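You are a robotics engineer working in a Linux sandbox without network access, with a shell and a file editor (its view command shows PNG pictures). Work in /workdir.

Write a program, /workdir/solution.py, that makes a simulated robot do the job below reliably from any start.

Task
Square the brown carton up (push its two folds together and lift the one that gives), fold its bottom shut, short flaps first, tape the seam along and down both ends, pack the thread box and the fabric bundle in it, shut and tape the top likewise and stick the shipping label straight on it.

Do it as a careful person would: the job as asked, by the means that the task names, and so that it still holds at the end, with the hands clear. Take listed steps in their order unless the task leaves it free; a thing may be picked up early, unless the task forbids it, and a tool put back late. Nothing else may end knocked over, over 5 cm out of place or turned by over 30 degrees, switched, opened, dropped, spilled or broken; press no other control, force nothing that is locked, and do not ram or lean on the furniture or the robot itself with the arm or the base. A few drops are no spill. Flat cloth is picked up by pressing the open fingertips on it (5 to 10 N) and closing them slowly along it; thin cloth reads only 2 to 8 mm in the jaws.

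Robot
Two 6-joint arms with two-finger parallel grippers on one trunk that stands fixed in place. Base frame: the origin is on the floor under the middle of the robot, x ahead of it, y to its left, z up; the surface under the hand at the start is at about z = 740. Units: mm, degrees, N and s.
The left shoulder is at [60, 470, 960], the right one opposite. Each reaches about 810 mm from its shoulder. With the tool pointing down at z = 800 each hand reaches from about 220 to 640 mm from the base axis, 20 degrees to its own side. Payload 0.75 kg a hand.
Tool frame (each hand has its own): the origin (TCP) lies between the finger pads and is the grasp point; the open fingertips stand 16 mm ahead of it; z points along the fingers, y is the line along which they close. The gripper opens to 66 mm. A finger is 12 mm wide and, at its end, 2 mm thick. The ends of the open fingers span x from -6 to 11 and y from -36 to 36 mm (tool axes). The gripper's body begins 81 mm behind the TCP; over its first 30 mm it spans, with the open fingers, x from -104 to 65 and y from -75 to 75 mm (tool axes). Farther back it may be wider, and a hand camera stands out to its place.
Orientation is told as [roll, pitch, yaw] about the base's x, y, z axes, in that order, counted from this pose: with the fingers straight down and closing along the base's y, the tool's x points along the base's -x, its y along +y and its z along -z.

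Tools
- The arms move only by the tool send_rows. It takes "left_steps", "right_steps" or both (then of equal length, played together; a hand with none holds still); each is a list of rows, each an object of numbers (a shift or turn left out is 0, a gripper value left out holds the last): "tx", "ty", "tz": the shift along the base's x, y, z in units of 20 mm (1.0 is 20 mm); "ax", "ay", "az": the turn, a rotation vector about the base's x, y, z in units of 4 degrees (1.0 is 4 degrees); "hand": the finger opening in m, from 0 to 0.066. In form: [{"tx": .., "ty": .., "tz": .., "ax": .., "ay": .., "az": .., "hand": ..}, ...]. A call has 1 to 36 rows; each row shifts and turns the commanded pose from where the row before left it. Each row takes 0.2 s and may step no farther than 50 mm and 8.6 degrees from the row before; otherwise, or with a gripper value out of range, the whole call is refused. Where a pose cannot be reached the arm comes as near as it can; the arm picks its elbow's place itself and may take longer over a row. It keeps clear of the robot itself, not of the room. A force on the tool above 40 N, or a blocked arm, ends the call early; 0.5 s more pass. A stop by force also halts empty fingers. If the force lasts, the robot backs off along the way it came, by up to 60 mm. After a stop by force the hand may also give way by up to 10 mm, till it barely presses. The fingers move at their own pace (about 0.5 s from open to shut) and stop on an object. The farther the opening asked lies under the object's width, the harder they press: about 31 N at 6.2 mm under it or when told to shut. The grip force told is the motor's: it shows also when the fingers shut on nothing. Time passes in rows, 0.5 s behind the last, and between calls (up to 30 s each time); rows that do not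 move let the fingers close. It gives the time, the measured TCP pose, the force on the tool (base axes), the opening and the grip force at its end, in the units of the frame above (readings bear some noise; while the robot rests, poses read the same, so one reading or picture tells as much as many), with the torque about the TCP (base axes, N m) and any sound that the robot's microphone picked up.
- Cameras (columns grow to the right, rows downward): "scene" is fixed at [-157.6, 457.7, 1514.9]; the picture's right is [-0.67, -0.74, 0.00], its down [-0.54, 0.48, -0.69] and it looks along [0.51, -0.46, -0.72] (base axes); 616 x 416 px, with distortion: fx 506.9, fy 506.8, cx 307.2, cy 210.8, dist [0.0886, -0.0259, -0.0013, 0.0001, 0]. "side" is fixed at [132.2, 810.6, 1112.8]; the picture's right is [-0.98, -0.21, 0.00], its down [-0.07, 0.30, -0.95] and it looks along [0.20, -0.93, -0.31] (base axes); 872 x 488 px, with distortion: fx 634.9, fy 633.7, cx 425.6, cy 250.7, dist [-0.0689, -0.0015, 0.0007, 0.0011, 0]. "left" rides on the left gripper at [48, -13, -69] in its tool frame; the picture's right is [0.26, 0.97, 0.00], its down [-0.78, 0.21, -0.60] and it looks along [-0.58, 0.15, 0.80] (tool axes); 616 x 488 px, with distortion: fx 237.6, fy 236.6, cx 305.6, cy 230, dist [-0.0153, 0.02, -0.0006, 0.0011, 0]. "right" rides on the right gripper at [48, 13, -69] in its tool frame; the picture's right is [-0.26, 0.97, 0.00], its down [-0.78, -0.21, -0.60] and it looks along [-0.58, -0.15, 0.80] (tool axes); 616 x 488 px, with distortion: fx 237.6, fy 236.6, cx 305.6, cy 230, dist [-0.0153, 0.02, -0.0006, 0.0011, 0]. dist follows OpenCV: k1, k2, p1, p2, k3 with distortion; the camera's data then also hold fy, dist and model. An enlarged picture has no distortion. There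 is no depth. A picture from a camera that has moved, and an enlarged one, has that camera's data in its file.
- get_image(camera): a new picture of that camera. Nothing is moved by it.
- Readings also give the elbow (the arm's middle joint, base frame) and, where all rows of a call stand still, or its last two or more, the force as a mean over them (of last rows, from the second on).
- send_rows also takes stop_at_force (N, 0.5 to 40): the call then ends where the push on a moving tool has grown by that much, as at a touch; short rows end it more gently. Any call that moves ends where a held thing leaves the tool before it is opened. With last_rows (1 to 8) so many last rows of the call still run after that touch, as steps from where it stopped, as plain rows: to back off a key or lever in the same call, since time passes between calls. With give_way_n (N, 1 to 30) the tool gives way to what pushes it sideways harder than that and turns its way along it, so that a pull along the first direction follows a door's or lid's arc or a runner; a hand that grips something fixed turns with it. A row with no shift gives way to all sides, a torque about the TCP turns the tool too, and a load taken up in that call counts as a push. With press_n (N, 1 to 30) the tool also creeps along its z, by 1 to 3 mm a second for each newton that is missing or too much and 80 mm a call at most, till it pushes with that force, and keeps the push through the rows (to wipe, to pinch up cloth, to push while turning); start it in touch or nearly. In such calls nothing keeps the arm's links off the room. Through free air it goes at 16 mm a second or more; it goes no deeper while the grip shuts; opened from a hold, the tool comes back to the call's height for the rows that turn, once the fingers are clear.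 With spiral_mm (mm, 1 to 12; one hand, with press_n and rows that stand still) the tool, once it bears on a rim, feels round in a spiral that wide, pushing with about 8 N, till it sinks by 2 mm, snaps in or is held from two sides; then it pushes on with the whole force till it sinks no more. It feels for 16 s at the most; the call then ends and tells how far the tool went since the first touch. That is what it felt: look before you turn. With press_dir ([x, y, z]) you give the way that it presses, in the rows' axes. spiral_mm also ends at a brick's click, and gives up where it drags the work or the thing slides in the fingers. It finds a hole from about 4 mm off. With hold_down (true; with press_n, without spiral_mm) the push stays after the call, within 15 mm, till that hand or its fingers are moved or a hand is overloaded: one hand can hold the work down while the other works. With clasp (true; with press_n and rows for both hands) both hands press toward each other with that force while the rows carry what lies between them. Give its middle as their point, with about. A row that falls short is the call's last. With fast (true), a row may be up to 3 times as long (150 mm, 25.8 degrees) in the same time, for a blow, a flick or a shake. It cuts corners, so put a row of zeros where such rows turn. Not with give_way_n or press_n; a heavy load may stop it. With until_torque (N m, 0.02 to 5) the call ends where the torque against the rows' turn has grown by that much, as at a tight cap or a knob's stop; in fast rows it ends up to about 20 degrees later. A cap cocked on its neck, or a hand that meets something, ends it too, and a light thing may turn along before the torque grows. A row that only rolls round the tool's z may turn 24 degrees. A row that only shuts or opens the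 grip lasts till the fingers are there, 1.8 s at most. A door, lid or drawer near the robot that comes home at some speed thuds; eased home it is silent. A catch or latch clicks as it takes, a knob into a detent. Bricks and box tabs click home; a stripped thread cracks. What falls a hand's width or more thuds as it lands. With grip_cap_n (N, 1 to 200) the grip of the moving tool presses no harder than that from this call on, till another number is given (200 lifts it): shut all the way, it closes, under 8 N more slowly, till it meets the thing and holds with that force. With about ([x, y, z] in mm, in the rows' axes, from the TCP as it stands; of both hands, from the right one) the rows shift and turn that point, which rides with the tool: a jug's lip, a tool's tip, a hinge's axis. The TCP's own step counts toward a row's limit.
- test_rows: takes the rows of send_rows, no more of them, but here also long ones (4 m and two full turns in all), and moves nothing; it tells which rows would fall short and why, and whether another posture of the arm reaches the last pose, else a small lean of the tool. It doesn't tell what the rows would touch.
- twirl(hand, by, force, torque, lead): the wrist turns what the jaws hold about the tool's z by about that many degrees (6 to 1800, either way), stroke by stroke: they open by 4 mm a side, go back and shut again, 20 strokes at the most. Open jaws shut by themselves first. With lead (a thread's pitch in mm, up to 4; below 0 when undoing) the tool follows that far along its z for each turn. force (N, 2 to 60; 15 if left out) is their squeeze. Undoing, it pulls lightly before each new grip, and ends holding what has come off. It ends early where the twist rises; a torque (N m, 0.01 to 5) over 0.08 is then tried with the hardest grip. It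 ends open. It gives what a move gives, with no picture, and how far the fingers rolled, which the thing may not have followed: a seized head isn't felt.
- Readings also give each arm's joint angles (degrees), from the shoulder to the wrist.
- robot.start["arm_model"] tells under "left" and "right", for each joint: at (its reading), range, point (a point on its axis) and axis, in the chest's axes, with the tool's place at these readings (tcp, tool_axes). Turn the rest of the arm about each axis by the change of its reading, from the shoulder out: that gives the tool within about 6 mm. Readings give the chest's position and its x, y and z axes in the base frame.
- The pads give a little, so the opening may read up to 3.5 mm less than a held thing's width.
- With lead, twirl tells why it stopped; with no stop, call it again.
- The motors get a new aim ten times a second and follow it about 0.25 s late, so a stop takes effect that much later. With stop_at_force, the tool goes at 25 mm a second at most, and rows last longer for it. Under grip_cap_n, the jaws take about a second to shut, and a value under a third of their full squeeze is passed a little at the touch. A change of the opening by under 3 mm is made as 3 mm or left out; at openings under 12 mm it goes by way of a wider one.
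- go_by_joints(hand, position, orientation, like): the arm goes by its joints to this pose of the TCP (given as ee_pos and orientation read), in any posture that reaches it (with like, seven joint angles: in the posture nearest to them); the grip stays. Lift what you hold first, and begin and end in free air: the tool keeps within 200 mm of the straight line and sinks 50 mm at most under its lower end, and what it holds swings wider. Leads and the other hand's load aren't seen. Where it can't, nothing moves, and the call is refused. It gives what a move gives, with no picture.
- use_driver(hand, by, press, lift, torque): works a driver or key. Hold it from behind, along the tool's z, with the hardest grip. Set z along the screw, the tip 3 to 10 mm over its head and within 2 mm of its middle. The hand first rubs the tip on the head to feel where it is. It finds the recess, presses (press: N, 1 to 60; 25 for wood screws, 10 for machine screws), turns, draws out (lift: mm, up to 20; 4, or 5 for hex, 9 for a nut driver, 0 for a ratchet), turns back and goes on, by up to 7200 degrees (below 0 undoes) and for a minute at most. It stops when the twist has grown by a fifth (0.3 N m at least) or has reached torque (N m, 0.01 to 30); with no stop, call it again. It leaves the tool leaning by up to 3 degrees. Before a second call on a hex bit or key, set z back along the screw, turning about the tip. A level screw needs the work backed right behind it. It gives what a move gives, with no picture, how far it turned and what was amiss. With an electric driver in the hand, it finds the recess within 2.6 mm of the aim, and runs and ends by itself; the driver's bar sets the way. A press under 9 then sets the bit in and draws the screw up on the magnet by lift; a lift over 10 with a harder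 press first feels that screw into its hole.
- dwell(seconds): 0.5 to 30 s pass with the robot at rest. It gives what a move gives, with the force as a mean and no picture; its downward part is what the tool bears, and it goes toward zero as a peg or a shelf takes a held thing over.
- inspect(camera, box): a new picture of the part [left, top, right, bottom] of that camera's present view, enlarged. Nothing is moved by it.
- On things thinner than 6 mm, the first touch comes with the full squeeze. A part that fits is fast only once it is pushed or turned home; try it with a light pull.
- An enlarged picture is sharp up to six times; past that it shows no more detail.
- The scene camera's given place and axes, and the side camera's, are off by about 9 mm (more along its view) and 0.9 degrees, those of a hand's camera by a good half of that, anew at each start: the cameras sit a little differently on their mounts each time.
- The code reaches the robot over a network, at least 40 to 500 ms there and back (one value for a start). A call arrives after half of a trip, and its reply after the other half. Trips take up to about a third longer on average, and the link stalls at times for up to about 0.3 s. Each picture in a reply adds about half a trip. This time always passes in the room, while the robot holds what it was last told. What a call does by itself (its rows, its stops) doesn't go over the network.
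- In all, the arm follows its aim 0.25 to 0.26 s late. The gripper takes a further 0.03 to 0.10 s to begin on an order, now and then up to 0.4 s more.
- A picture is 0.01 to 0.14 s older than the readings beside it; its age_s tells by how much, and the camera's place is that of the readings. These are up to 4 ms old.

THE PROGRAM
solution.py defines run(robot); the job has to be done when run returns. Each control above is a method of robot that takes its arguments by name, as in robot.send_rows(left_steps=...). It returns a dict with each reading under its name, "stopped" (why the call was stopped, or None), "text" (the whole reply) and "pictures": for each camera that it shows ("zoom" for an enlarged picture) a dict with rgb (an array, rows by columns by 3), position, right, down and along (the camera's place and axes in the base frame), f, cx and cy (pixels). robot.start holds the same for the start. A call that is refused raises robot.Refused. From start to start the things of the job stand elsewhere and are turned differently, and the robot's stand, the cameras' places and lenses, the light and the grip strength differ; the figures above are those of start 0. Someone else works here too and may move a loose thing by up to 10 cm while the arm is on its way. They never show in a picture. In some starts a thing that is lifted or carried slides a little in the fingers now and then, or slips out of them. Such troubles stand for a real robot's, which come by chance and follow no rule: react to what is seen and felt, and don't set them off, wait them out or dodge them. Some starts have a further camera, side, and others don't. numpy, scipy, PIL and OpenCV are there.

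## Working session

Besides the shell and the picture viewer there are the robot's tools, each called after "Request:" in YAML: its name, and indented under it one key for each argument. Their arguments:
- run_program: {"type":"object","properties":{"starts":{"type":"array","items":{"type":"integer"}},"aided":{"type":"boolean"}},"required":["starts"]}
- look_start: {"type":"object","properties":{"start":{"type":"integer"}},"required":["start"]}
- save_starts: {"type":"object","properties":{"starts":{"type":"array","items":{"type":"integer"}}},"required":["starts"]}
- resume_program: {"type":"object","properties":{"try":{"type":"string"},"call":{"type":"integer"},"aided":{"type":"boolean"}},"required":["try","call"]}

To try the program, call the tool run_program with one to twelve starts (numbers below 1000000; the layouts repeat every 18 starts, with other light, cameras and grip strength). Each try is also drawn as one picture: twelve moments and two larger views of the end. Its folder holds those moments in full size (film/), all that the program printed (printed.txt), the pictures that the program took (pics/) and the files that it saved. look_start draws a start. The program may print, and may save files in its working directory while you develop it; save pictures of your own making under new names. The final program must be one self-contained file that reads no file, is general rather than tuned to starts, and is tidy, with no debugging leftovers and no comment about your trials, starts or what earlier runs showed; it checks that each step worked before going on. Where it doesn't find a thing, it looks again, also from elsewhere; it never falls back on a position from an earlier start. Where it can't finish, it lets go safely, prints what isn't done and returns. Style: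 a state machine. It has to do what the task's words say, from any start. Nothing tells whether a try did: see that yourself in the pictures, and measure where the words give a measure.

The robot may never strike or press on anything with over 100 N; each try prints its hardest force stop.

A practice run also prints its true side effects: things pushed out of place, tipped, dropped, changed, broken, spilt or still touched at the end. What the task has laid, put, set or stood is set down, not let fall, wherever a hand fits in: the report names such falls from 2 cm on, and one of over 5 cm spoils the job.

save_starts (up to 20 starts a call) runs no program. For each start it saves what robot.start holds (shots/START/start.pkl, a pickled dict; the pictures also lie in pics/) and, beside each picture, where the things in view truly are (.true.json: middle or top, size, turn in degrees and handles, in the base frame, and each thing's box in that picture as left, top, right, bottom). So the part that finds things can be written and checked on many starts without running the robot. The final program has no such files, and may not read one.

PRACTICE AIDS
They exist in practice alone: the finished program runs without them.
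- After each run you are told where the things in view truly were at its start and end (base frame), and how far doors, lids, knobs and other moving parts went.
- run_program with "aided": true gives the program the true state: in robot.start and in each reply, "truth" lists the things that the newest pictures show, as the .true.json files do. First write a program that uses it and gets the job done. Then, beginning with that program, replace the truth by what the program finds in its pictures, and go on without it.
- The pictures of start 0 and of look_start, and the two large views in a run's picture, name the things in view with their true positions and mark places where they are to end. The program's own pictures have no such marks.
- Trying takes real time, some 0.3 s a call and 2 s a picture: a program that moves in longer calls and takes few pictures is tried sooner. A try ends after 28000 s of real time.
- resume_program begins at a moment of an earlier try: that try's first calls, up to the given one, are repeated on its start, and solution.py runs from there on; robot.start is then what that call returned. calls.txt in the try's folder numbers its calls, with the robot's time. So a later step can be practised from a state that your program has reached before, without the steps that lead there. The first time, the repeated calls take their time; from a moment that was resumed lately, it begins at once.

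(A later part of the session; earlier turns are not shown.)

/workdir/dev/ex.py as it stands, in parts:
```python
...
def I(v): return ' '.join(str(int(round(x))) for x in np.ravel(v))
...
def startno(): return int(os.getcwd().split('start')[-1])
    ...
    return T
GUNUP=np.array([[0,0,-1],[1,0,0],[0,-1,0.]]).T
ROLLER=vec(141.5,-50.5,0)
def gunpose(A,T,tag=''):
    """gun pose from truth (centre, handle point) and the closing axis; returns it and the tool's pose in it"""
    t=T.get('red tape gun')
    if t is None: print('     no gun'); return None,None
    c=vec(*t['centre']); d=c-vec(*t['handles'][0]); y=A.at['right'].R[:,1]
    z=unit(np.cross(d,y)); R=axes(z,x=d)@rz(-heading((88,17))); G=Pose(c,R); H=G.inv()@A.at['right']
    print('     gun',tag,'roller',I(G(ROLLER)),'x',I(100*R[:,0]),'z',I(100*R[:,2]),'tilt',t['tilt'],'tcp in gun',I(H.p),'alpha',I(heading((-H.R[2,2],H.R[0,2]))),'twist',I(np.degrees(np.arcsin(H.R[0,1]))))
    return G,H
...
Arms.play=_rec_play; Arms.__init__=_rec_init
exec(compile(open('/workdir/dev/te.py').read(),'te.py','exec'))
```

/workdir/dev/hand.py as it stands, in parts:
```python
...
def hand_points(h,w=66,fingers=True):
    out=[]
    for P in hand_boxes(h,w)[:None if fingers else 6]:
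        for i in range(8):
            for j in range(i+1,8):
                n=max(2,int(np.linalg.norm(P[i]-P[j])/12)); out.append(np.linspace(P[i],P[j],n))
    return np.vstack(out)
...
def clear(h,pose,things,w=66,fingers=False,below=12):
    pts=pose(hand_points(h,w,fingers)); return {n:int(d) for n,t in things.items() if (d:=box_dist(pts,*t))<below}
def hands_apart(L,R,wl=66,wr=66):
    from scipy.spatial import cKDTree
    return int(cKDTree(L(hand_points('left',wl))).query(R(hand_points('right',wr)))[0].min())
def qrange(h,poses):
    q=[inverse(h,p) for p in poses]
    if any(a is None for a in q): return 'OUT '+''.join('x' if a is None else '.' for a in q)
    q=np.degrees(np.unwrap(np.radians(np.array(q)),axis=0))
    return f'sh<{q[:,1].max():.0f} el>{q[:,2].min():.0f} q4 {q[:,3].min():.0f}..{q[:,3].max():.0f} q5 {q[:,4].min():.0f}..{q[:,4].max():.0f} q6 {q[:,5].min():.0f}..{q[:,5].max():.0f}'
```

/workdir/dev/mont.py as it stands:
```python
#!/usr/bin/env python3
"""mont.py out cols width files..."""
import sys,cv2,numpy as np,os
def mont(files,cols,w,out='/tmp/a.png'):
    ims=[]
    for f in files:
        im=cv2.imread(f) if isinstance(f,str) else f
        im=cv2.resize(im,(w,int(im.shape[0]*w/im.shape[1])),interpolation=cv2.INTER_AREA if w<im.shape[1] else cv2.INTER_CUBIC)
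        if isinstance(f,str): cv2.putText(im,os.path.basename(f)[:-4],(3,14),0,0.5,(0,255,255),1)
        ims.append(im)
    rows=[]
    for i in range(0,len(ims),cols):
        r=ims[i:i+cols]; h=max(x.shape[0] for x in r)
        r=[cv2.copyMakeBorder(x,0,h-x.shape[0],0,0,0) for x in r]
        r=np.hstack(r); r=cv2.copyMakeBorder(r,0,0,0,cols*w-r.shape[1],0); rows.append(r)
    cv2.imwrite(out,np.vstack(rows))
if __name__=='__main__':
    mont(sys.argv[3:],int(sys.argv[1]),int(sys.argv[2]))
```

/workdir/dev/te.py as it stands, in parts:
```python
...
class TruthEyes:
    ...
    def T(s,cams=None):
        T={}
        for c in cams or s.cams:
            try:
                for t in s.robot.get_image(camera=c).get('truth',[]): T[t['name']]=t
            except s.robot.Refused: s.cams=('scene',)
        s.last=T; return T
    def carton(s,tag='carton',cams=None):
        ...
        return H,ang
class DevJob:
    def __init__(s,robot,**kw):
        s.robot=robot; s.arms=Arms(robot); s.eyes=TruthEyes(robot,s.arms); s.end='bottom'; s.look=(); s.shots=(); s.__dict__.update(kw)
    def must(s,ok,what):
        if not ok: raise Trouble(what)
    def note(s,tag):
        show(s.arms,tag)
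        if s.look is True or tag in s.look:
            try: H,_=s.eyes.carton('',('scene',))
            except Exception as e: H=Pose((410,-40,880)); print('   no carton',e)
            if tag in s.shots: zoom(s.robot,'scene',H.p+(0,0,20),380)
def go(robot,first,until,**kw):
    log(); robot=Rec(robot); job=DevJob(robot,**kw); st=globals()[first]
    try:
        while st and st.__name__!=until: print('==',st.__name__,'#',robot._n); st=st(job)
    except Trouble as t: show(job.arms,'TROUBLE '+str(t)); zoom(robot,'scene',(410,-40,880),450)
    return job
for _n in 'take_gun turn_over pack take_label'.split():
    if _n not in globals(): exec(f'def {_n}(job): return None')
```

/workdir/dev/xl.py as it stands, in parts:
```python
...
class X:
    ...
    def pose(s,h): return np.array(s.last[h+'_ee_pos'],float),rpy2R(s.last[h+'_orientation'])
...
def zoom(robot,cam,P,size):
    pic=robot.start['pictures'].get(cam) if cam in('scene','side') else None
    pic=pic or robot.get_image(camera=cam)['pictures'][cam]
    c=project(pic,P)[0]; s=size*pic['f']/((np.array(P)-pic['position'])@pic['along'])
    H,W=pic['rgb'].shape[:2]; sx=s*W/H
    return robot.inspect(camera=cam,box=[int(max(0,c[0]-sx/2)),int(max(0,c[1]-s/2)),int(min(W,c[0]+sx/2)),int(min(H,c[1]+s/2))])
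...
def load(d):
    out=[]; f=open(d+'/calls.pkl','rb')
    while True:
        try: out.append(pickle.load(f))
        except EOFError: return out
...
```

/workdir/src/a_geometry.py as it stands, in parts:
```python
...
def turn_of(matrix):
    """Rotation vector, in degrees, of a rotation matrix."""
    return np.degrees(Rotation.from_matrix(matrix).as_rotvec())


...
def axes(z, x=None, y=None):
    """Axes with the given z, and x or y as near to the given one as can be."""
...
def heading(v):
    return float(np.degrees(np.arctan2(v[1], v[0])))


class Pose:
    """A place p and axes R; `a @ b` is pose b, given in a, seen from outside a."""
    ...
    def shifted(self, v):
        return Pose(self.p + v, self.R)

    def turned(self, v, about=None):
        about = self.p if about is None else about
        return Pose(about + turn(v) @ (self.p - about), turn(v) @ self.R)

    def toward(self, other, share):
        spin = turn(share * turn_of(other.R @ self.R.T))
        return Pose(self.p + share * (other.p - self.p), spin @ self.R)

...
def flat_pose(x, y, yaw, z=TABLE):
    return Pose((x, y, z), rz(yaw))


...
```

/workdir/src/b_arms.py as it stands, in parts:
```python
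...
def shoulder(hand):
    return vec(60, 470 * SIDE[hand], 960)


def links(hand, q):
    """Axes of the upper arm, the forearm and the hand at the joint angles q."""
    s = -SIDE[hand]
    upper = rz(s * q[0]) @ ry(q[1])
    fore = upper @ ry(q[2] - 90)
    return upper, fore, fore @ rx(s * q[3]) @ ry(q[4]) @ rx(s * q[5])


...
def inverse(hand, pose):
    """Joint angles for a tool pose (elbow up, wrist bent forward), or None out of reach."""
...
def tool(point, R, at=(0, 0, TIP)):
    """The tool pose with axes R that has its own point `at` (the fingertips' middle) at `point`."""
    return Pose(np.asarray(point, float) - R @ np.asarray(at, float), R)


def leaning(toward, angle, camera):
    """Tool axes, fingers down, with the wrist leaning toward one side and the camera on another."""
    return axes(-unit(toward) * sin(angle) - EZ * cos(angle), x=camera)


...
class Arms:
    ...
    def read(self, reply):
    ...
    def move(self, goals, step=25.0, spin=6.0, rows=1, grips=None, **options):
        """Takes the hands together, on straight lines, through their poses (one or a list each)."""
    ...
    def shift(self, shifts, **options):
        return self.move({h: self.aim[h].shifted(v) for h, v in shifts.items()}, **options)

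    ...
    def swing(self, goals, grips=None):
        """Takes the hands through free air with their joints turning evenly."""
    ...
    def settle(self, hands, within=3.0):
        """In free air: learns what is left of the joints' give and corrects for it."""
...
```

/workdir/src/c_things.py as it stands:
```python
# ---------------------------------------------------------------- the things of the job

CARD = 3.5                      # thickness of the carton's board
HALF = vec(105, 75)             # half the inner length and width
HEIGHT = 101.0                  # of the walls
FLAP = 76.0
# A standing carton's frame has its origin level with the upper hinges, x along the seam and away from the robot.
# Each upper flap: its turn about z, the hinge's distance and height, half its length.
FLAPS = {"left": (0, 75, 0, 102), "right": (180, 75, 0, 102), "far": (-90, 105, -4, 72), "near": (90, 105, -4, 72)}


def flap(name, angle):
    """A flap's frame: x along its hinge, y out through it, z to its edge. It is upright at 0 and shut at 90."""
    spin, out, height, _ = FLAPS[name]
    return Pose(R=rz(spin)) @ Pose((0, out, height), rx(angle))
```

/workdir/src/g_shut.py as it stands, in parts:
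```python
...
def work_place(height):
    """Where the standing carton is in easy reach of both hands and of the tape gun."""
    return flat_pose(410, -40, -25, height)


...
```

View /tmp/a.png

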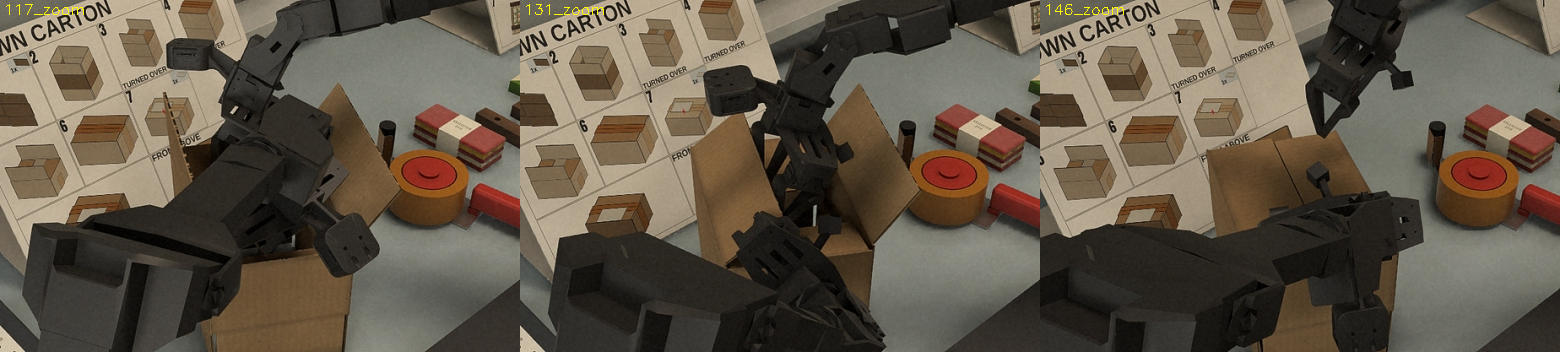

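```bash
cd /workdir
python3 - <<'E'
s=open('dev/ex.py').read()
s=s.replace("y=A.at['right'].R[:,1]","y=-A.at['right'].R[:,1]").replace("I(heading((-H.R[2,2],H.R[0,2])))","I(heading((-H.R[2,2],H.R[0,2])))")
s=s.replace("GUNUP=np.array([[0,0,-1],[1,0,0],[0,-1,0.]]).T\nROLLER=vec(141.5,-50.5,0)\n","")
open('dev/ex.py','w').write(s)
s=open('dev/te.py').read()
s=s.replace("class DevJob:","""    def gun_lying(s):
        t=s.T(('scene',))['red tape gun']; return flat_pose(*t['centre'][:2],t['yaw'],769)
    def gun_hold(s):
        G,H=gunpose(s.arms,s.T()); return H
class DevJob:""")
s=s.replace("""            if tag in s.shots: zoom(s.robot,'scene',H.p+(0,0,20),380)""","""            G=None
            if s.arms.opening['right']>15 and s.arms.opening['right']<30 and 'red tape gun' in s.eyes.last:
                G,_=gunpose(s.arms,s.eyes.last); print('       roller in H',I(H.inv()(G(ROLLER))-(0,0,3.5)))
            if tag in s.shots:
                if G is None: zoom(s.robot,'scene',H.p+(0,0,20),380)
                else: zoom(s.robot,'side',G(ROLLER),220)""")
s=s.replace("H,_=s.eyes.carton('',('scene',))","H,_=s.eyes.carton('',('scene',) if not 15<s.arms.opening['right']<30 else None)")
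open('dev/te.py','w').write(s)
E
cat >> src/c_things.py <<'E'


# The tape gun's frame has its origin in its middle, x along the handle to the nose and z up as it lies.
ROLLER = vec(141.5, -50.5, 0)
ROLLER_RADIUS = 12.0
NOSE_DOWN = np.array([[0, 1.0, 0], [0, 0, -1], [-1, 0, 0]])  # its axes, upright over the seam, in the carton's frame
E
cat > src/h_tape.py <<'E'
# ---------------------------------------------------------------- taping

def gun_hold(pitch):
    """The tool in the gun's frame: on the handle, with the camera toward the nose."""
    return Pose((-48, -17, -6), ry(-pitch) @ DOWN @ rz(180))


def rollable(hand, pose, limit=171.0):
    """The pose, rolled just enough about the fingers for the wrist to reach it."""
    roll = inverse(hand, pose)[5]
    return pose @ Pose(R=rz(-SIDE[hand] * (np.clip(roll, -limit, limit) - roll)))


def take_gun(job):
    """Picks the tape gun up; in a light grip it tips, nose down, until its handle rests against the hand."""
    arms = job.arms
    lying = job.eyes.gun_lying()
    job.gun_home = job.gun_home or lying
    grip = rollable("right", lying @ gun_hold(5))
    arms.shift({"right": (0, -60, 40)})
    arms.swing({"right": grip.shifted(170 * EZ)}, grips={"right": 56})
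    arms.move({"right": grip.shifted(50 * EZ)})
    arms.settle(["right"])
    job.must(arms.move({"right": grip}, step=9), "met something at the tape gun")
    arms.grip({"right": 0}, rows=7, grip_cap_n=12)
    job.note("gripped")
    job.must(arms.opening["right"] > 15, "missed the tape gun")
    arms.shift({"right": 230 * EZ}, step=14)
    arms.grip({"right": 0}, grip_cap_n=200)
    job.note("up")
    return tape_seam


def tape_seam(job):
    arms = job.arms
    box, _ = job.eyes.carton()
    hold = gun_hold(37)

    def gun(x, z, tilt, y=0.0):
        """The hand's pose with the roller's middle x along the seam and z over the carton's top."""
        return box @ Pose((x, y, z + CARD), ry(tilt) @ NOSE_DOWN) @ Pose(-ROLLER) @ hold

    ready = gun(140, 30, 10, -110)
    upright = ready.turned(turn_of(axes(-EZ, y=ready.R[:, 1]) @ ready.R.T))
    arms.swing({"right": Pose(arms.aim["right"].p, upright.R).shifted(40 * EZ)})
    job.note("yawed")
    arms.swing({"right": ready})
    arms.move({"right": [gun(140, 20, 10), gun(140, -40, 10)]}, step=15)
    arms.settle(["right"])
    job.note("ready")
    job.robot.get_image(camera='right'); job.robot.get_image(camera='left')
    return None
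E
cat > solution.py <<'E'
exec(open('/workdir/dev/ex.py').read())
def run(robot): go(robot,'take_gun','xx',look=True,shots=('up','ready'),gun_home=None)
E
cat > /tmp/t.py <<'E'
exec(open('/workdir/dev/ex.py').read()); exec(open('/workdir/dev/hand.py').read())
print(NOSE_DOWN.T)
g=flat_pose(374,-366,10,769)@gun_hold(5); print(inverse('right',g),inverse('right',rollable('right',g)))
for z in(916.5,841):
  box=work_place(z); hold=gun_hold(37)
  def gun(x,z,tilt,y=0): return box @ Pose((x, y, z + CARD), ry(tilt) @ NOSE_DOWN) @ Pose(-ROLLER) @ hold
  for a in [(140,30,10,-110),(140,20,10),(140,-40,10),(115,-50,10),(118,0,10),(105,8,5),(-20,8,0),(-105,8,-20),(-117,0,-55),(-117,-55,-55),(-117,-55,-20)]: print(a,I(gun(*a).p),qrange('right',[gun(*a)]))
E
python3 /tmp/t.py
```

```text
[[ 0.  0. -1.]
 [ 1.  0.  0.]
 [ 0. -1.  0.]]
[  16.7   15.2  139.7   -1.7   20.1 -171.7] [  16.7   15.2  139.7   -1.7   20.1 -171. ]
(140, 30, 10, -110) 553 -221 1131 sh<19 el>66 q4 48..48 q5 70..70 q6 -55..-55
(140, 20, 10) 599 -122 1121 sh<41 el>31 q4 41..41 q5 73..73 q6 -38..-38
(140, -40, 10) 599 -122 1061 sh<37 el>50 q4 45..45 q5 61..61 q6 -49..-49
(115, -50, 10) 576 -111 1051 sh<32 el>60 q4 47..47 q5 56..56 q6 -52..-52
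(118, 0, 10) 579 -112 1101 sh<34 el>48 q4 43..43 q5 64..64 q6 -44..-44
(105, 8, 5) 553 -100 1114 sh<27 el>57 q4 39..39 q5 58..58 q6 -45..-45
(-20, 8, 0) 425 -40 1118 sh<10 el>81 q4 26..26 q5 41..41 q6 -34..-34
(-105, 8, -20) 287 24 1118 sh<5 el>89 q4 -30..-30 q5 36..36 q6 13..13
(-117, 0, -55) 183 72 1056 sh<20 el>89 q4 -78..-78 q5 57..57 q6 39..39
(-117, -55, -55) 183 72 1001 sh<24 el>94 q4 -84..-84 q5 56..56 q6 50..50
(-117, -55, -20) 276 29 1055 sh<8 el>98 q4 -43..-43 q5 28..28 q6 29..29
(140, 30, 10, -110) 553 -221 1055 sh<20 el>79 q4 53..53 q5 61..61 q6 -67..-67
(140, 20, 10) 599 -122 1045 sh<37 el>53 q4 47..47 q5 59..59 q6 -52..-52
(140, -40, 10) 599 -122 985 sh<38 el>62 q4 52..52 q5 53..53 q6 -61..-61
(115, -50, 10) 576 -111 975 sh<35 el>70 q4 54..54 q5 48..48 q6 -64..-64
(118, 0, 10) 579 -112 1025 sh<33 el>63 q4 49..49 q5 54..54 q6 -56..-56
(105, 8, 5) 553 -100 1038 sh<27 el>71 q4 46..46 q5 48..48 q6 -57..-57
(-20, 8, 0) 425 -40 1042 sh<12 el>93 q4 37..37 q5 29..29 q6 -46..-46
(-105, 8, -20) 287 24 1042 sh<8 el>100 q4 -45..-45 q5 25..25 q6 30..30
(-117, 0, -55) 183 72 981 sh<26 el>95 q4 -86..-86 q5 55..55 q6 54..54
(-117, -55, -55) 183 72 926 sh<32 el>98 q4 -91..-91 q5 55..55 q6 64..64
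(-117, -55, -20) 276 29 979 sh<13 el>106 q4 -69..-69 q5 20..20 q6 57..57
```

Request:
resume_program:
  try: "042_start0"
  call: 126
  aided: true

```text
start 0: the program crashed; ended at 177 s after 1 calls; force stops 0; side effects: mo carton back bottom is still touched; mo carton front bottom is still touched; picture: runs/043_start0/film.png
truly, at the start (base frame, mm): brown carton middle [345.0, 10.0, 742.0], turned -90.0 degrees; thread box middle [261.0, 295.0, 762.0], turned -78.0 degrees; brown carton inside top [300.0, 10.0, 818.0], turned -90.0 degrees; fabric bundle middle [465.0, -490.0, 759.0], turned 2.0 degrees; shipping label middle [485.0, 275.0, 815.0], turned -90.0 degrees; label feeder middle [511.0, 275.0, 777.0], turned -90.0 degrees; brown carton back wall middle [345.0, -140.0, 751.0], turned to 178.0 degrees (shut 90.0, open 0.0); brown carton back bottom flap middle [256.0, -140.0, 751.0], turned to 0.0 degrees (shut 90.0, open 0.0); brown carton back top flap middle [434.0, -140.0, 751.0], turned to 0.0 degrees (shut 90.0, open 0.0); brown carton left top flap middle [430.0, 40.0, 748.0], turned to 0.0 degrees (shut 90.0, open 0.0); brown carton front bottom flap middle [256.0, 10.0, 742.0], turned to 0.0 degrees (shut 90.0, open 0.0); brown carton left wall middle [345.0, 40.0, 748.0], turned to 2.0 degrees (shut 90.0, open 0.0); brown carton front top flap middle [434.0, 10.0, 742.0], turned to 0.0 degrees (shut 90.0, open 0.0); brown carton left bottom flap middle [260.0, 40.0, 748.0], turned to 0.0 degrees (shut 90.0, open 0.0); red tape gun middle [374.0, -366.0, 769.0], turned 10.0 degrees; leaflet middle [704.0, -65.0, 873.0], turned -90.0 degrees
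truly, at the end (base frame, mm): brown carton middle [385.0, -104.0, 866.0], turned -25.0 degrees; thread box middle [261.0, 295.0, 762.0], turned -78.0 degrees; brown carton inside top [417.0, -34.0, 911.0], turned -25.0 degrees; fabric bundle middle [465.0, -490.0, 759.0], turned 2.0 degrees; shipping label middle [485.0, 275.0, 815.0], turned -90.0 degrees; brown carton left bottom flap middle [357.0, -9.0, 913.0], turned to 89.7 degrees (shut 90.0, open 0.0); brown carton left wall middle [323.0, 9.0, 866.0], turned to 87.4 degrees (shut 90.0, open 0.0); brown carton front bottom flap middle [401.0, -69.0, 917.0], turned to 89.6 degrees (shut 90.0, open 0.0); brown carton back bottom flap middle [439.0, -2.0, 918.0], turned to 89.0 degrees (shut 90.0, open 0.0); brown carton right bottom flap middle [483.0, -63.0, 913.0], turned to 89.7 degrees (shut 90.0, open 0.0); brown carton back wall middle [455.0, 33.0, 866.0], turned to 92.6 degrees (shut 90.0, open 0.0); brown carton left top flap middle [323.0, 9.0, 781.0], turned to 0.0 degrees (shut 90.0, open 0.0); brown carton right wall middle [517.0, -80.0, 866.0], turned to 87.4 degrees (shut 90.0, open 0.0); brown carton front top flap middle [386.0, -103.0, 778.0], turned to 1.5 degrees (shut 90.0, open 0.0); brown carton back top flap middle [454.0, 31.0, 778.0], turned to 2.9 degrees (shut 90.0, open 0.0); brown carton right top flap middle [517.0, -80.0, 782.0], turned to 0.0 degrees (shut 90.0, open 0.0)
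truly, parts that move: brown carton back wall turns from 90 (shut) to 0 (open) degrees: 178 at the start, 92.4 to 178 on the way, 92.6 at the end; brown carton back bottom flap turns from 90 (shut) to 0 (open) degrees: 0 at the start, -8.9 to 90 on the way, 89 at the end; brown carton back top flap turns from 90 (shut) to 0 (open) degrees: 0 at the start, -0.1 to 9.3 on the way, 2.9 at the end; brown carton left top flap turns from 90 (shut) to 0 (open) degrees: 0 at the start, 0 to 0 on the way, 0 at the end; brown carton front bottom flap turns from 90 (shut) to 0 (open) degrees: 0 at the start, -76.7 to 89.7 on the way, 89.6 at the end; brown carton left wall turns from 90 (shut) to 0 (open) degrees: 2 at the start, 2 to 87.6 on the way, 87.4 at the end; brown carton front top flap turns from 90 (shut) to 0 (open) degrees: 0 at the start, -5.2 to 1.8 on the way, 1.5 at the end; brown carton left bottom flap turns from 90 (shut) to 0 (open) degrees: 0 at the start, -0.9 to 128.1 on the way, 89.7 at the end
Traceback (most recent call last):
  File "solution.py", line 2, in run
    def run(robot): go(robot,'take_gun','xx',look=True,shots=('up','ready'),gun_home=None)
                    ~~^^^^^^^^^^^^^^^^^^^^^^^^^^^^^^^^^^^^^^^^^^^^^^^^^^^^^^^^^^^^^^^^^^^^
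  File "te.py", line 44, in go
    while st and st.__name__!=until: print('==',st.__name__,'#',robot._n); st=st(job)
                                                                              ~~^^^^^
  File "/workdir/src/h_tape.py", line 17, in take_gun
    lying = job.eyes.gun_lying()
  File "te.py", line 22, in gun_lying
    t=s.T(('scene',))['red tape gun']; return flat_pose(*t['centre'][:2],t['yaw'],769)
      ~~~~~~~~~~~~~~~^^^^^^^^^^^^^^^^
KeyError: 'red tape gun'
```

```bash
cd /workdir; cat runs/043_start0/log.txt; cd runs/043_start0/pics; python3 /workdir/dev/mont.py 2 700 $(ls *zoom.png | tail -2) $(ls *right.png | tail -1) $(ls *left.png | tail -1)
```

```text
aim restored 0.4
== take_gun # 0ls: cannot access '*zoom.png': No such file or directory
ls: cannot access '*right.png': No such file or directory
ls: cannot access '*left.png': No such file or directory
Traceback (most recent call last):
  File "/workdir/dev/mont.py", line 18, in <module>
    mont(sys.argv[3:],int(sys.argv[1]),int(sys.argv[2]))
    ~~~~^^^^^^^^^^^^^^^^^^^^^^^^^^^^^^^^^^^^^^^^^^^^^^^^
  File "/workdir/dev/mont.py", line 16, in mont
    cv2.imwrite(out,np.vstack(rows))
                    ~~~~~~~~~^^^^^^
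ValueError: need at least one array to concatenate
```

View /tmp/a.png

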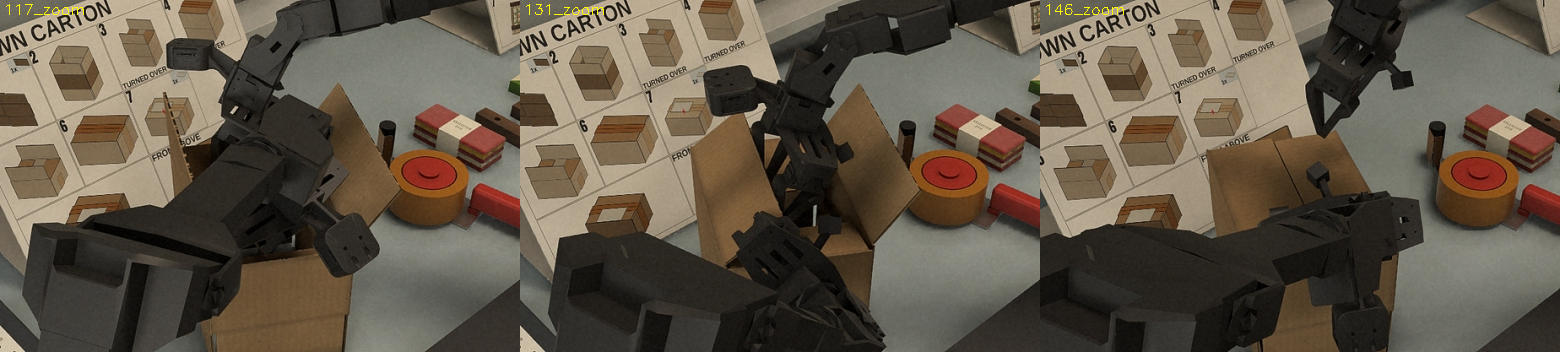

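```bash
cd /workdir; python3 - <<'E'
s=open('dev/te.py').read()
s=s.replace("t=s.T(('scene',))['red tape gun']; return","t=s.thing('red tape gun'); return")
s=s.replace("    def gun_lying(s):","""    def thing(s,name):
        for c in s.cams+('right','left'):
            T=s.T((c,))
            if name in T: return T[name]
        import json
        for f in glob.glob(f'/workdir/shots/{startno()%18}/pics/*.true.json'):
            for t in json.load(open(f))['things']:
                if t['name']==name: print('   (layout value for',name+')'); return t
    def gun_lying(s):""")
s=s.replace("""    return job
for""","""    except Exception: import traceback; print(traceback.format_exc()[-600:])
    return job
for""")
open('dev/te.py','w').write(s)
E
cat > dev/last.sh <<'E'
#!/bin/bash
# last.sh [cols width pattern:count ...] prints the newest log and builds /tmp/a.png
d=$(ls -d /workdir/runs/* | tail -1); echo $d; cat $d/log.txt
if [ -n "$1" ]; then c=$1; w=$2; shift 2; f=""; for p in "$@"; do f="$f $(ls $d/pics/*${p%%:*}.png 2>/dev/null | tail -${p##*:})"; done; rm -f /tmp/a.png; python3 /workdir/dev/mont.py $c $w $f 2>/dev/null; fi
E
chmod +x dev/last.sh
```

```text
(no output)
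```

Request:
resume_program:
  try: "042_start0"
  call: 126
  aided: true

```text
start 0: the program ran to its end; ended at 208 s after 30 calls; force stops 0; side effects: mo carton back bottom is still touched; mo carton front bottom is still touched; mo gun is still touched; picture: runs/044_start0/film.png
truly, at the start (base frame, mm): brown carton middle [345.0, 10.0, 742.0], turned -90.0 degrees; thread box middle [261.0, 295.0, 762.0], turned -78.0 degrees; brown carton inside top [300.0, 10.0, 818.0], turned -90.0 degrees; fabric bundle middle [465.0, -490.0, 759.0], turned 2.0 degrees; shipping label middle [485.0, 275.0, 815.0], turned -90.0 degrees; label feeder middle [511.0, 275.0, 777.0], turned -90.0 degrees; brown carton back wall middle [345.0, -140.0, 751.0], turned to 178.0 degrees (shut 90.0, open 0.0); brown carton back bottom flap middle [256.0, -140.0, 751.0], turned to 0.0 degrees (shut 90.0, open 0.0); brown carton back top flap middle [434.0, -140.0, 751.0], turned to 0.0 degrees (shut 90.0, open 0.0); brown carton left top flap middle [430.0, 40.0, 748.0], turned to 0.0 degrees (shut 90.0, open 0.0); brown carton front bottom flap middle [256.0, 10.0, 742.0], turned to 0.0 degrees (shut 90.0, open 0.0); brown carton left wall middle [345.0, 40.0, 748.0], turned to 2.0 degrees (shut 90.0, open 0.0); brown carton front top flap middle [434.0, 10.0, 742.0], turned to 0.0 degrees (shut 90.0, open 0.0); brown carton left bottom flap middle [260.0, 40.0, 748.0], turned to 0.0 degrees (shut 90.0, open 0.0); red tape gun middle [374.0, -366.0, 769.0], turned 10.0 degrees; leaflet middle [704.0, -65.0, 873.0], turned -90.0 degrees
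truly, at the end (base frame, mm): brown carton middle [385.0, -104.0, 866.0], turned -25.0 degrees; thread box middle [261.0, 295.0, 762.0], turned -78.0 degrees; brown carton inside top [417.0, -34.0, 911.0], turned -25.0 degrees; fabric bundle middle [465.0, -490.0, 759.0], turned 2.0 degrees; shipping label middle [485.0, 275.0, 815.0], turned -90.0 degrees; brown carton left bottom flap middle [357.0, -9.0, 913.0], turned to 89.7 degrees (shut 90.0, open 0.0); brown carton left wall middle [323.0, 9.0, 866.0], turned to 87.4 degrees (shut 90.0, open 0.0); red tape gun middle [613.0, -127.0, 1054.0], turned 114.0 degrees; brown carton front bottom flap middle [401.0, -70.0, 917.0], turned to 89.7 degrees (shut 90.0, open 0.0); brown carton back bottom flap middle [439.0, -2.0, 918.0], turned to 89.0 degrees (shut 90.0, open 0.0); brown carton back wall middle [455.0, 33.0, 866.0], turned to 92.6 degrees (shut 90.0, open 0.0); brown carton right bottom flap middle [483.0, -63.0, 913.0], turned to 89.7 degrees (shut 90.0, open 0.0); brown carton left top flap middle [323.0, 9.0, 781.0], turned to 0.0 degrees (shut 90.0, open 0.0); brown carton front top flap middle [386.0, -103.0, 778.0], turned to 1.5 degrees (shut 90.0, open 0.0); brown carton back top flap middle [454.0, 31.0, 778.0], turned to 2.7 degrees (shut 90.0, open 0.0); brown carton right wall middle [517.0, -80.0, 866.0], turned to 87.4 degrees (shut 90.0, open 0.0)
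truly, parts that move: brown carton back wall turns from 90 (shut) to 0 (open) degrees: 178 at the start, 92.6 to 178 on the way, 92.6 at the end; brown carton back bottom flap turns from 90 (shut) to 0 (open) degrees: 0 at the start, 0 to 89 on the way, 89 at the end; brown carton back top flap turns from 90 (shut) to 0 (open) degrees: 0 at the start, 0 to 2.9 on the way, 2.7 at the end; brown carton left top flap turns from 90 (shut) to 0 (open) degrees: 0 at the start, 0 to 0 on the way, 0 at the end; brown carton front bottom flap turns from 90 (shut) to 0 (open) degrees: 0 at the start, 0 to 89.7 on the way, 89.7 at the end; brown carton left wall turns from 90 (shut) to 0 (open) degrees: 2 at the start, 2 to 87.4 on the way, 87.4 at the end; brown carton front top flap turns from 90 (shut) to 0 (open) degrees: 0 at the start, 0 to 1.5 on the way, 1.5 at the end; brown carton left bottom flap turns from 90 (shut) to 0 (open) degrees: 0 at the start, 0 to 89.7 on the way, 89.7 at the end
```

```bash
/workdir/dev/last.sh 2 700 zoom:2 right:1 left:1
```

```text
/workdir/runs/044_start0
aim restored 0.4
== take_gun # 0
   (layout value for red tape gun)
gripped#9 | l tip 355 -12 920 lead -2 1 -9 F 0 -1 8 g66 | r tip 332 -391 747 lead -1 0 0 F 0 0 7 g22
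   T  420 -36 916 yaw -25 tilt 0 far=90 left=89 near=90 right=90 wall 87
     gun  roller 522 -393 769 x 99 16 0 z 0 0 100 tilt 0 tcp in gun -47 -17 -6 alpha 5 twist 0
       roller in H 242 -282 -151
up#13 | l tip 355 -12 920 lead -2 1 -9 F 0 0 9 g66 | r tip 329 -390 972 lead 1 -1 5 F 3 0 -11 g22
   T  420 -36 916 yaw -25 tilt 0 far=90 left=89 near=90 right=90 wall 87
     gun  roller 478 -401 858 x 70 11 -71 z 70 11 71 tilt 45 tcp in gun -53 -18 -12 alpha 49 twist 0
       roller in H 205 -308 -62
== tape_seam # 17
   T carton 420 -36 916 yaw -25 tilt 0 far=90 left=89 near=90 right=90 wall 87
yawed#20 | l tip 355 -12 920 lead -2 1 -9 F -1 0 9 g66 | r tip 329 -389 1013 lead 0 -2 4 F -10 -3 -11 g22
   T  420 -36 916 yaw -25 tilt 0 far=90 left=89 near=90 right=90 wall 87
     gun  roller 237 -502 895 x -30 -60 -74 z -30 -67 68 tilt 47 tcp in gun -54 -19 -13 alpha 48 twist 1
       roller in H 29 -500 -25
  !! 24 ['right hand orow 8 (row 8: the arm is stretched; short by 6.0 mm and 0.0 degrees)']
ready#24 | l tip 355 -12 920 lead 0 0 0 F 0 -1 9 g66 | r tip 612 -109 1102 lead 0 0 0 F -8 -4 -6 g22
   T  420 -36 916 yaw -25 tilt 0 far=90 left=89 near=90 right=90 wall 87
     gun  roller 553 -74 927 x -11 23 -97 z -44 -88 -16 tilt 99 tcp in gun -54 -18 -13 alpha 47 twist 1
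       roller in H 137 21 7
```

View /tmp/a.png

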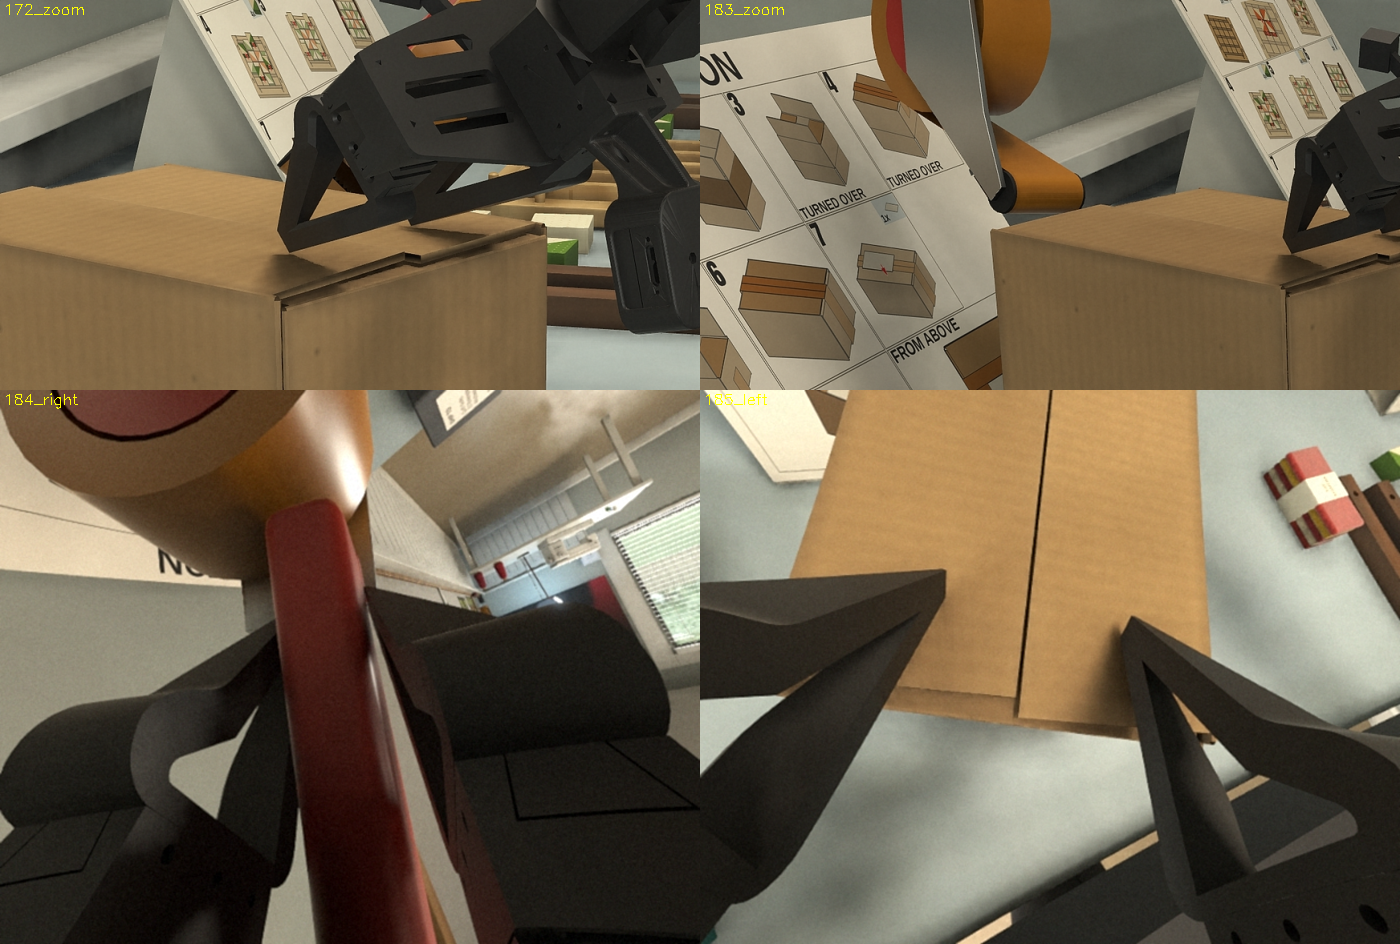

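```bash
cd /workdir; cat > /tmp/t.py <<'E'
exec(open('/workdir/dev/ex.py').read()); exec(open('/workdir/dev/hand.py').read())
hold=Pose((-54,-18,-13),ry(-48)@DOWN@rz(180))
for X,Y,yaw in[(420,-36,-25),(400,-45,-25),(400,-55,-28)]:
 for z in(916.5,841):
  box=flat_pose(X,Y,yaw,z); print(X,Y,yaw,z)
  def gun(x,z,tilt,y=0): return box @ Pose((x, y, z + CARD), ry(tilt) @ NOSE_DOWN) @ Pose(-ROLLER) @ hold
  for a in [(142,-45,5),(118,0,5),(108,10,0),(-20,8,-5),(-105,8,-20),(-117,0,-55),(-117,-55,-55),(-150,-55,-15)]: 
     p=gun(*a); print('  ',a,I(p.p),'wrist',I(p((0,0,-200))),qrange('right',[p]))
E
python3 /tmp/t.py | awk 'NR<=18 || /142|118|108|^[0-9]/'
```

```text
420 -36 -25 916.5
   (142, -45, 5) 599 -105 1067 wrist 554 -232 1215 sh<51 el>18 q4 29..29 q5 80..80 q6 -34..-34
   (118, 0, 5) 577 -95 1112 wrist 532 -222 1260 OUT x
   (108, 10, 0) 553 -84 1126 wrist 496 -205 1274 sh<39 el>28 q4 22..22 q5 77..77 q6 -32..-32
   (-20, 8, -5) 421 -22 1126 wrist 353 -138 1274 sh<17 el>64 q4 9..9 q5 57..57 q6 -20..-20
   (-105, 8, -20) 297 36 1123 wrist 195 -64 1262 sh<14 el>72 q4 -24..-24 q5 55..55 q6 6..6
   (-117, 0, -55) 191 85 1059 wrist 24 15 1144 sh<27 el>73 q4 -67..-67 q5 69..69 q6 27..27
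   (-117, -55, -55) 191 85 1004 wrist 24 15 1089 sh<30 el>79 q4 -70..-70 q5 66..66 q6 36..36
   (-150, -55, -15) 272 47 1062 wrist 181 -58 1206 sh<14 el>82 q4 -24..-24 q5 45..45 q6 14..14
420 -36 -25 841
   (142, -45, 5) 599 -105 991 wrist 554 -232 1139 sh<43 el>47 q4 33..33 q5 62..62 q6 -46..-46
   (118, 0, 5) 577 -95 1036 wrist 532 -222 1184 sh<39 el>46 q4 30..30 q5 65..65 q6 -41..-41
   (108, 10, 0) 553 -84 1050 wrist 496 -205 1199 sh<32 el>54 q4 26..26 q5 59..59 q6 -40..-40
   (-20, 8, -5) 421 -22 1050 wrist 353 -138 1198 sh<17 el>79 q4 11..11 q5 43..43 q6 -24..-24
   (-105, 8, -20) 297 36 1047 wrist 195 -64 1187 sh<14 el>85 q4 -29..-29 q5 42..42 q6 14..14
   (-117, 0, -55) 191 85 983 wrist 24 15 1069 sh<32 el>81 q4 -72..-72 q5 65..65 q6 39..39
   (-117, -55, -55) 191 85 928 wrist 24 15 1014 sh<37 el>84 q4 -75..-75 q5 62..62 q6 48..48
   (-150, -55, -15) 272 47 987 wrist 181 -58 1130 sh<17 el>92 q4 -32..-32 q5 34..34 q6 24..24
400 -45 -25 916.5
   (142, -45, 5) 579 -114 1067 wrist 534 -241 1215 sh<38 el>41 q4 30..30 q5 71..71 q6 -40..-40
   (118, 0, 5) 557 -104 1112 wrist 512 -231 1260 sh<37 el>35 q4 28..28 q5 76..76 q6 -34..-34
   (108, 10, 0) 533 -93 1126 wrist 476 -214 1274 sh<30 el>44 q4 23..23 q5 71..71 q6 -34..-34
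   (-117, -55, -55) 171 76 1004 wrist 4 6 1089 sh<29 el>81 q4 -70..-70 q5 67..67 q6 38..38
400 -45 -25 841
   (142, -45, 5) 579 -114 991 wrist 534 -241 1139 sh<37 el>58 q4 34..34 q5 57..57 q6 -49..-49
   (118, 0, 5) 557 -104 1036 wrist 512 -231 1184 sh<33 el>57 q4 31..31 q5 61..61 q6 -43..-43
   (108, 10, 0) 533 -93 1050 wrist 476 -214 1199 sh<27 el>64 q4 26..26 q5 56..56 q6 -42..-42
   (-105, 8, -20) 277 27 1047 wrist 175 -73 1187 sh<11 el>89 q4 -32..-32 q5 42..42 q6 18..18
400 -55 -28 916.5
   (142, -45, 5) 575 -133 1067 wrist 524 -258 1215 sh<33 el>51 q4 30..30 q5 66..66 q6 -40..-40
   (118, 0, 5) 554 -122 1112 wrist 503 -246 1260 sh<31 el>45 q4 28..28 q5 72..72 q6 -34..-34
   (108, 10, 0) 530 -109 1126 wrist 467 -228 1274 sh<25 el>52 q4 22..22 q5 67..67 q6 -33..-33
   (-117, -55, -55) 178 78 1004 wrist 8 17 1089 sh<31 el>78 q4 -69..-69 q5 70..70 q6 37..37
400 -55 -28 841
   (142, -45, 5) 575 -133 991 wrist 524 -258 1139 sh<33 el>65 q4 34..34 q5 54..54 q6 -49..-49
   (118, 0, 5) 554 -122 1036 wrist 503 -246 1184 sh<29 el>63 q4 31..31 q5 58..58 q6 -43..-43
   (108, 10, 0) 530 -109 1050 wrist 467 -228 1199 sh<23 el>69 q4 26..26 q5 53..53 q6 -41..-41
   (-105, 8, -20) 281 23 1047 wrist 174 -71 1187 sh<12 el>89 q4 -34..-34 q5 44..44 q6 22..22
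```

```bash
cd /workdir; cat >> dev/hand.py <<'E'
def gunparts(G): return {'handle':(G,(-153,-27,-16),(-23,-7,16)),'roll':(G,(-17,-44,-24),(89,63,24)),'plate':(G,(-30,-62,-29),(153,30,25))}
def arm_points(h,pose):
    q=inverse(h,pose); u,f,l=links(h,q); e=shoulder(h)+u@UPPER_ARM; w=e+f[:,0]*FOREARM
    return np.vstack([np.linspace(e,w,12),np.linspace(w,pose((0,0,-110)),5)])
E
cat > /tmp/t.py <<'E'
exec(open('/workdir/dev/ex.py').read()); exec(open('/workdir/dev/hand.py').read())
hold=Pose((-54,-18,-13),ry(-48)@DOWN@rz(180))
for z in(916.5,841):
  box=flat_pose(410,-48,-28,z)
  def G(x,z,tilt,y=0): return box @ Pose((x, y, z + CARD), ry(tilt) @ NOSE_DOWN) @ Pose(-ROLLER)
  near=box @ tool((-70, 0, CARD), leaning(-EX, 50, EX), (-4, 0, TIP)); print(z,'near hold',qrange('left',[near]),[(x,t,clear('left',near,gunparts(G(x,12,t)),66,True,25),hands_apart(near,G(x,12,t)@hold,66,22)) for x,t in[(20,0),(0,0),(-10,0),(0,-10)]])
  print('   bracket low',I(near(hand_points('left'))[near(hand_points('left'))[:,2].argmin()]))
  for name,p in[('down50',tool((0,58,CARD),leaning(EY,50,EY))),('up40',tool((0,58,CARD),leaning(EY,40,-EY))),('up diag',tool((-10,55,CARD),leaning((-.5,1,0),45,(.5,-1,0)))),('side',tool((0,50,CARD),leaning(EY,45,EX)))]:
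    P=box@p; print('  ',name,qrange('left',[P]),[clear('left',P,gunparts(G(*a)),66,True,25) for a in[(0,12,0),(-60,12,-10),(-110,10,-30),(-120,-50,-45)]],int(P(hand_points('left'))[:,2].min()))
E
python3 /tmp/t.py
```

```text
916.5 near hold sh<23 el>97 q4 -62..-62 q5 36..36 q6 -93..-93 [(20, 0, {}, 154), (0, 0, {}, 138), (-10, 0, {}, 130), (0, -10, {}, 116)]
   bracket low 236 69 906
   down50 sh<48 el>54 q4 51..51 q5 77..77 q6 -94..-94 [{}, {}, {}, {}] 916
   up40 sh<48 el>48 q4 40..40 q5 79..79 q6 94..94 [{}, {}, {}, {}] 917
   up diag sh<31 el>81 q4 48..48 q5 48..48 q6 101..101 [{}, {'plate': 7}, {'plate': 16}, {'plate': 17}] 915
   side sh<48 el>51 q4 46..46 q5 77..77 q6 -179..-179 [{'roll': 16, 'plate': -3}, {'roll': 20, 'plate': -3}, {}, {}] 895
841 near hold sh<32 el>100 q4 -78..-78 q5 32..32 q6 -74..-74 [(20, 0, {}, 154), (0, 0, {}, 138), (-10, 0, {}, 130), (0, -10, {}, 116)]
   bracket low 236 69 830
   down50 sh<53 el>58 q4 53..53 q5 71..71 q6 -102..-102 [{}, {}, {}, {}] 841
   up40 sh<52 el>55 q4 42..42 q5 71..71 q6 86..86 [{}, {}, {}, {}] 841
   up diag sh<38 el>85 q4 57..57 q5 41..41 q6 89..89 [{}, {'plate': 7}, {'plate': 16}, {'plate': 17}] 839
   side sh<53 el>56 q4 48..48 q5 70..70 q6 173..173 [{'roll': 16, 'plate': -3}, {'roll': 20, 'plate': -3}, {}, {}] 819
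```

```bash
cd /workdir; python3 - <<'E'
s=open('src/h_tape.py').read()
s=s[:s.index("def tape_seam")]+'''def tape_seam(job):
    """Rolls the tape up the far end, along the seam and down the near end, and cuts it off."""
    arms = job.arms
    box, _ = job.eyes.carton()
    hold = Pose((-54, -18, -13), gun_hold(48).R)
    end = HALF[0] + CARD + ROLLER_RADIUS

    def gun(x, z, tilt, y=0.0):
        """The hand's pose with the roller's middle x along the seam and z over the carton's top."""
        return box @ Pose((x, y, z + CARD), ry(tilt) @ NOSE_DOWN) @ Pose(-ROLLER) @ hold

    ready = gun(end + 22, -45, 0, -150)
    upright = ready.turned(turn_of(axes(-EZ, y=ready.R[:, 1]) @ ready.R.T))
    if not job.skip:
        arms.swing({"right": Pose(arms.aim["right"].p, upright.R).shifted(40 * EZ)})
        arms.swing({"right": ready})
    arms.move({"right": gun(end + 22, -45, 0)}, step=15)
    arms.settle(["right"])
    job.note("ready")
    job.must(arms.move({"right": gun(end - 5, -45, 0)}, step=5), "far wall")
    job.note("on far")
    job.must(arms.move({"right": gun(end - 5, -5, 0)}, step=6), "far wall")
    job.note("far top")
    job.must(arms.move({"right": [gun(end - 7, 4, 0), gun(end - 14, 7, 0), gun(70, 6, 0)]}, step=5), "far edge")
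    job.note("over")
    job.must(arms.move({"right": gun(-5, 6, -3)}, step=8), "seam")
    job.note("mid")
    side = box @ tool((0, 56, CARD), leaning(EY, 50, EY))
    arms.shift({"left": box.R @ (-30, 20, 45)}, step=12)
    arms.swing({"left": Pose(box((-80, 130, 80)), arms.aim["left"].toward(side, 0.5).R)})
    arms.swing({"left": side.shifted(box.R @ (0, 25, 45))})
    arms.move({"left": side.shifted(20 * EZ)})
    arms.settle(["left"])
    arms.move({"left": side.shifted(-14 * EZ)}, step=8)
    job.note("side")
    job.must(arms.move({"right": [gun(-60, 6, -15), gun(14 - end, 6, -35)]}, step=7, spin=3), "seam")
    job.note("edge")
    job.must(arms.move({"right": [gun(7 - end, 4, -42), gun(5 - end, -5, -46), gun(5 - end, -55, -46)]}, step=6, spin=3), "near wall")
    job.note("wall")
    for tilt in (-32, -20, -8):
        job.must(arms.move({"right": gun(5 - end - (-46 - tilt) * -0.35, -55, tilt)}, spin=3), "cut")
        job.note("cut")
    arms.shift({"right": box.R @ (-40, 0, 0)}, step=8)
    job.note("off")
    return None
'''
open('src/h_tape.py','w').write(s)
E
cat > solution.py <<'E'
exec(open('/workdir/dev/ex.py').read())
def run(robot): go(robot,'tape_seam','xx',look=True,shots=('on far','over','wall','cut','off'),gun_home=None,skip=False)
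E
sed -n 137,146p runs/044_start0/calls.txt
```

```text
137 191.7 s get_image
138 195.7 s send_rows
139 197.1 s send_rows
140 197.2 s get_image
141 197.3 s get_image
142 197.5 s get_image
143 197.6 s inspect
144 197.8 s get_image
145 197.9 s get_image
146 202.0 s send_rows
```

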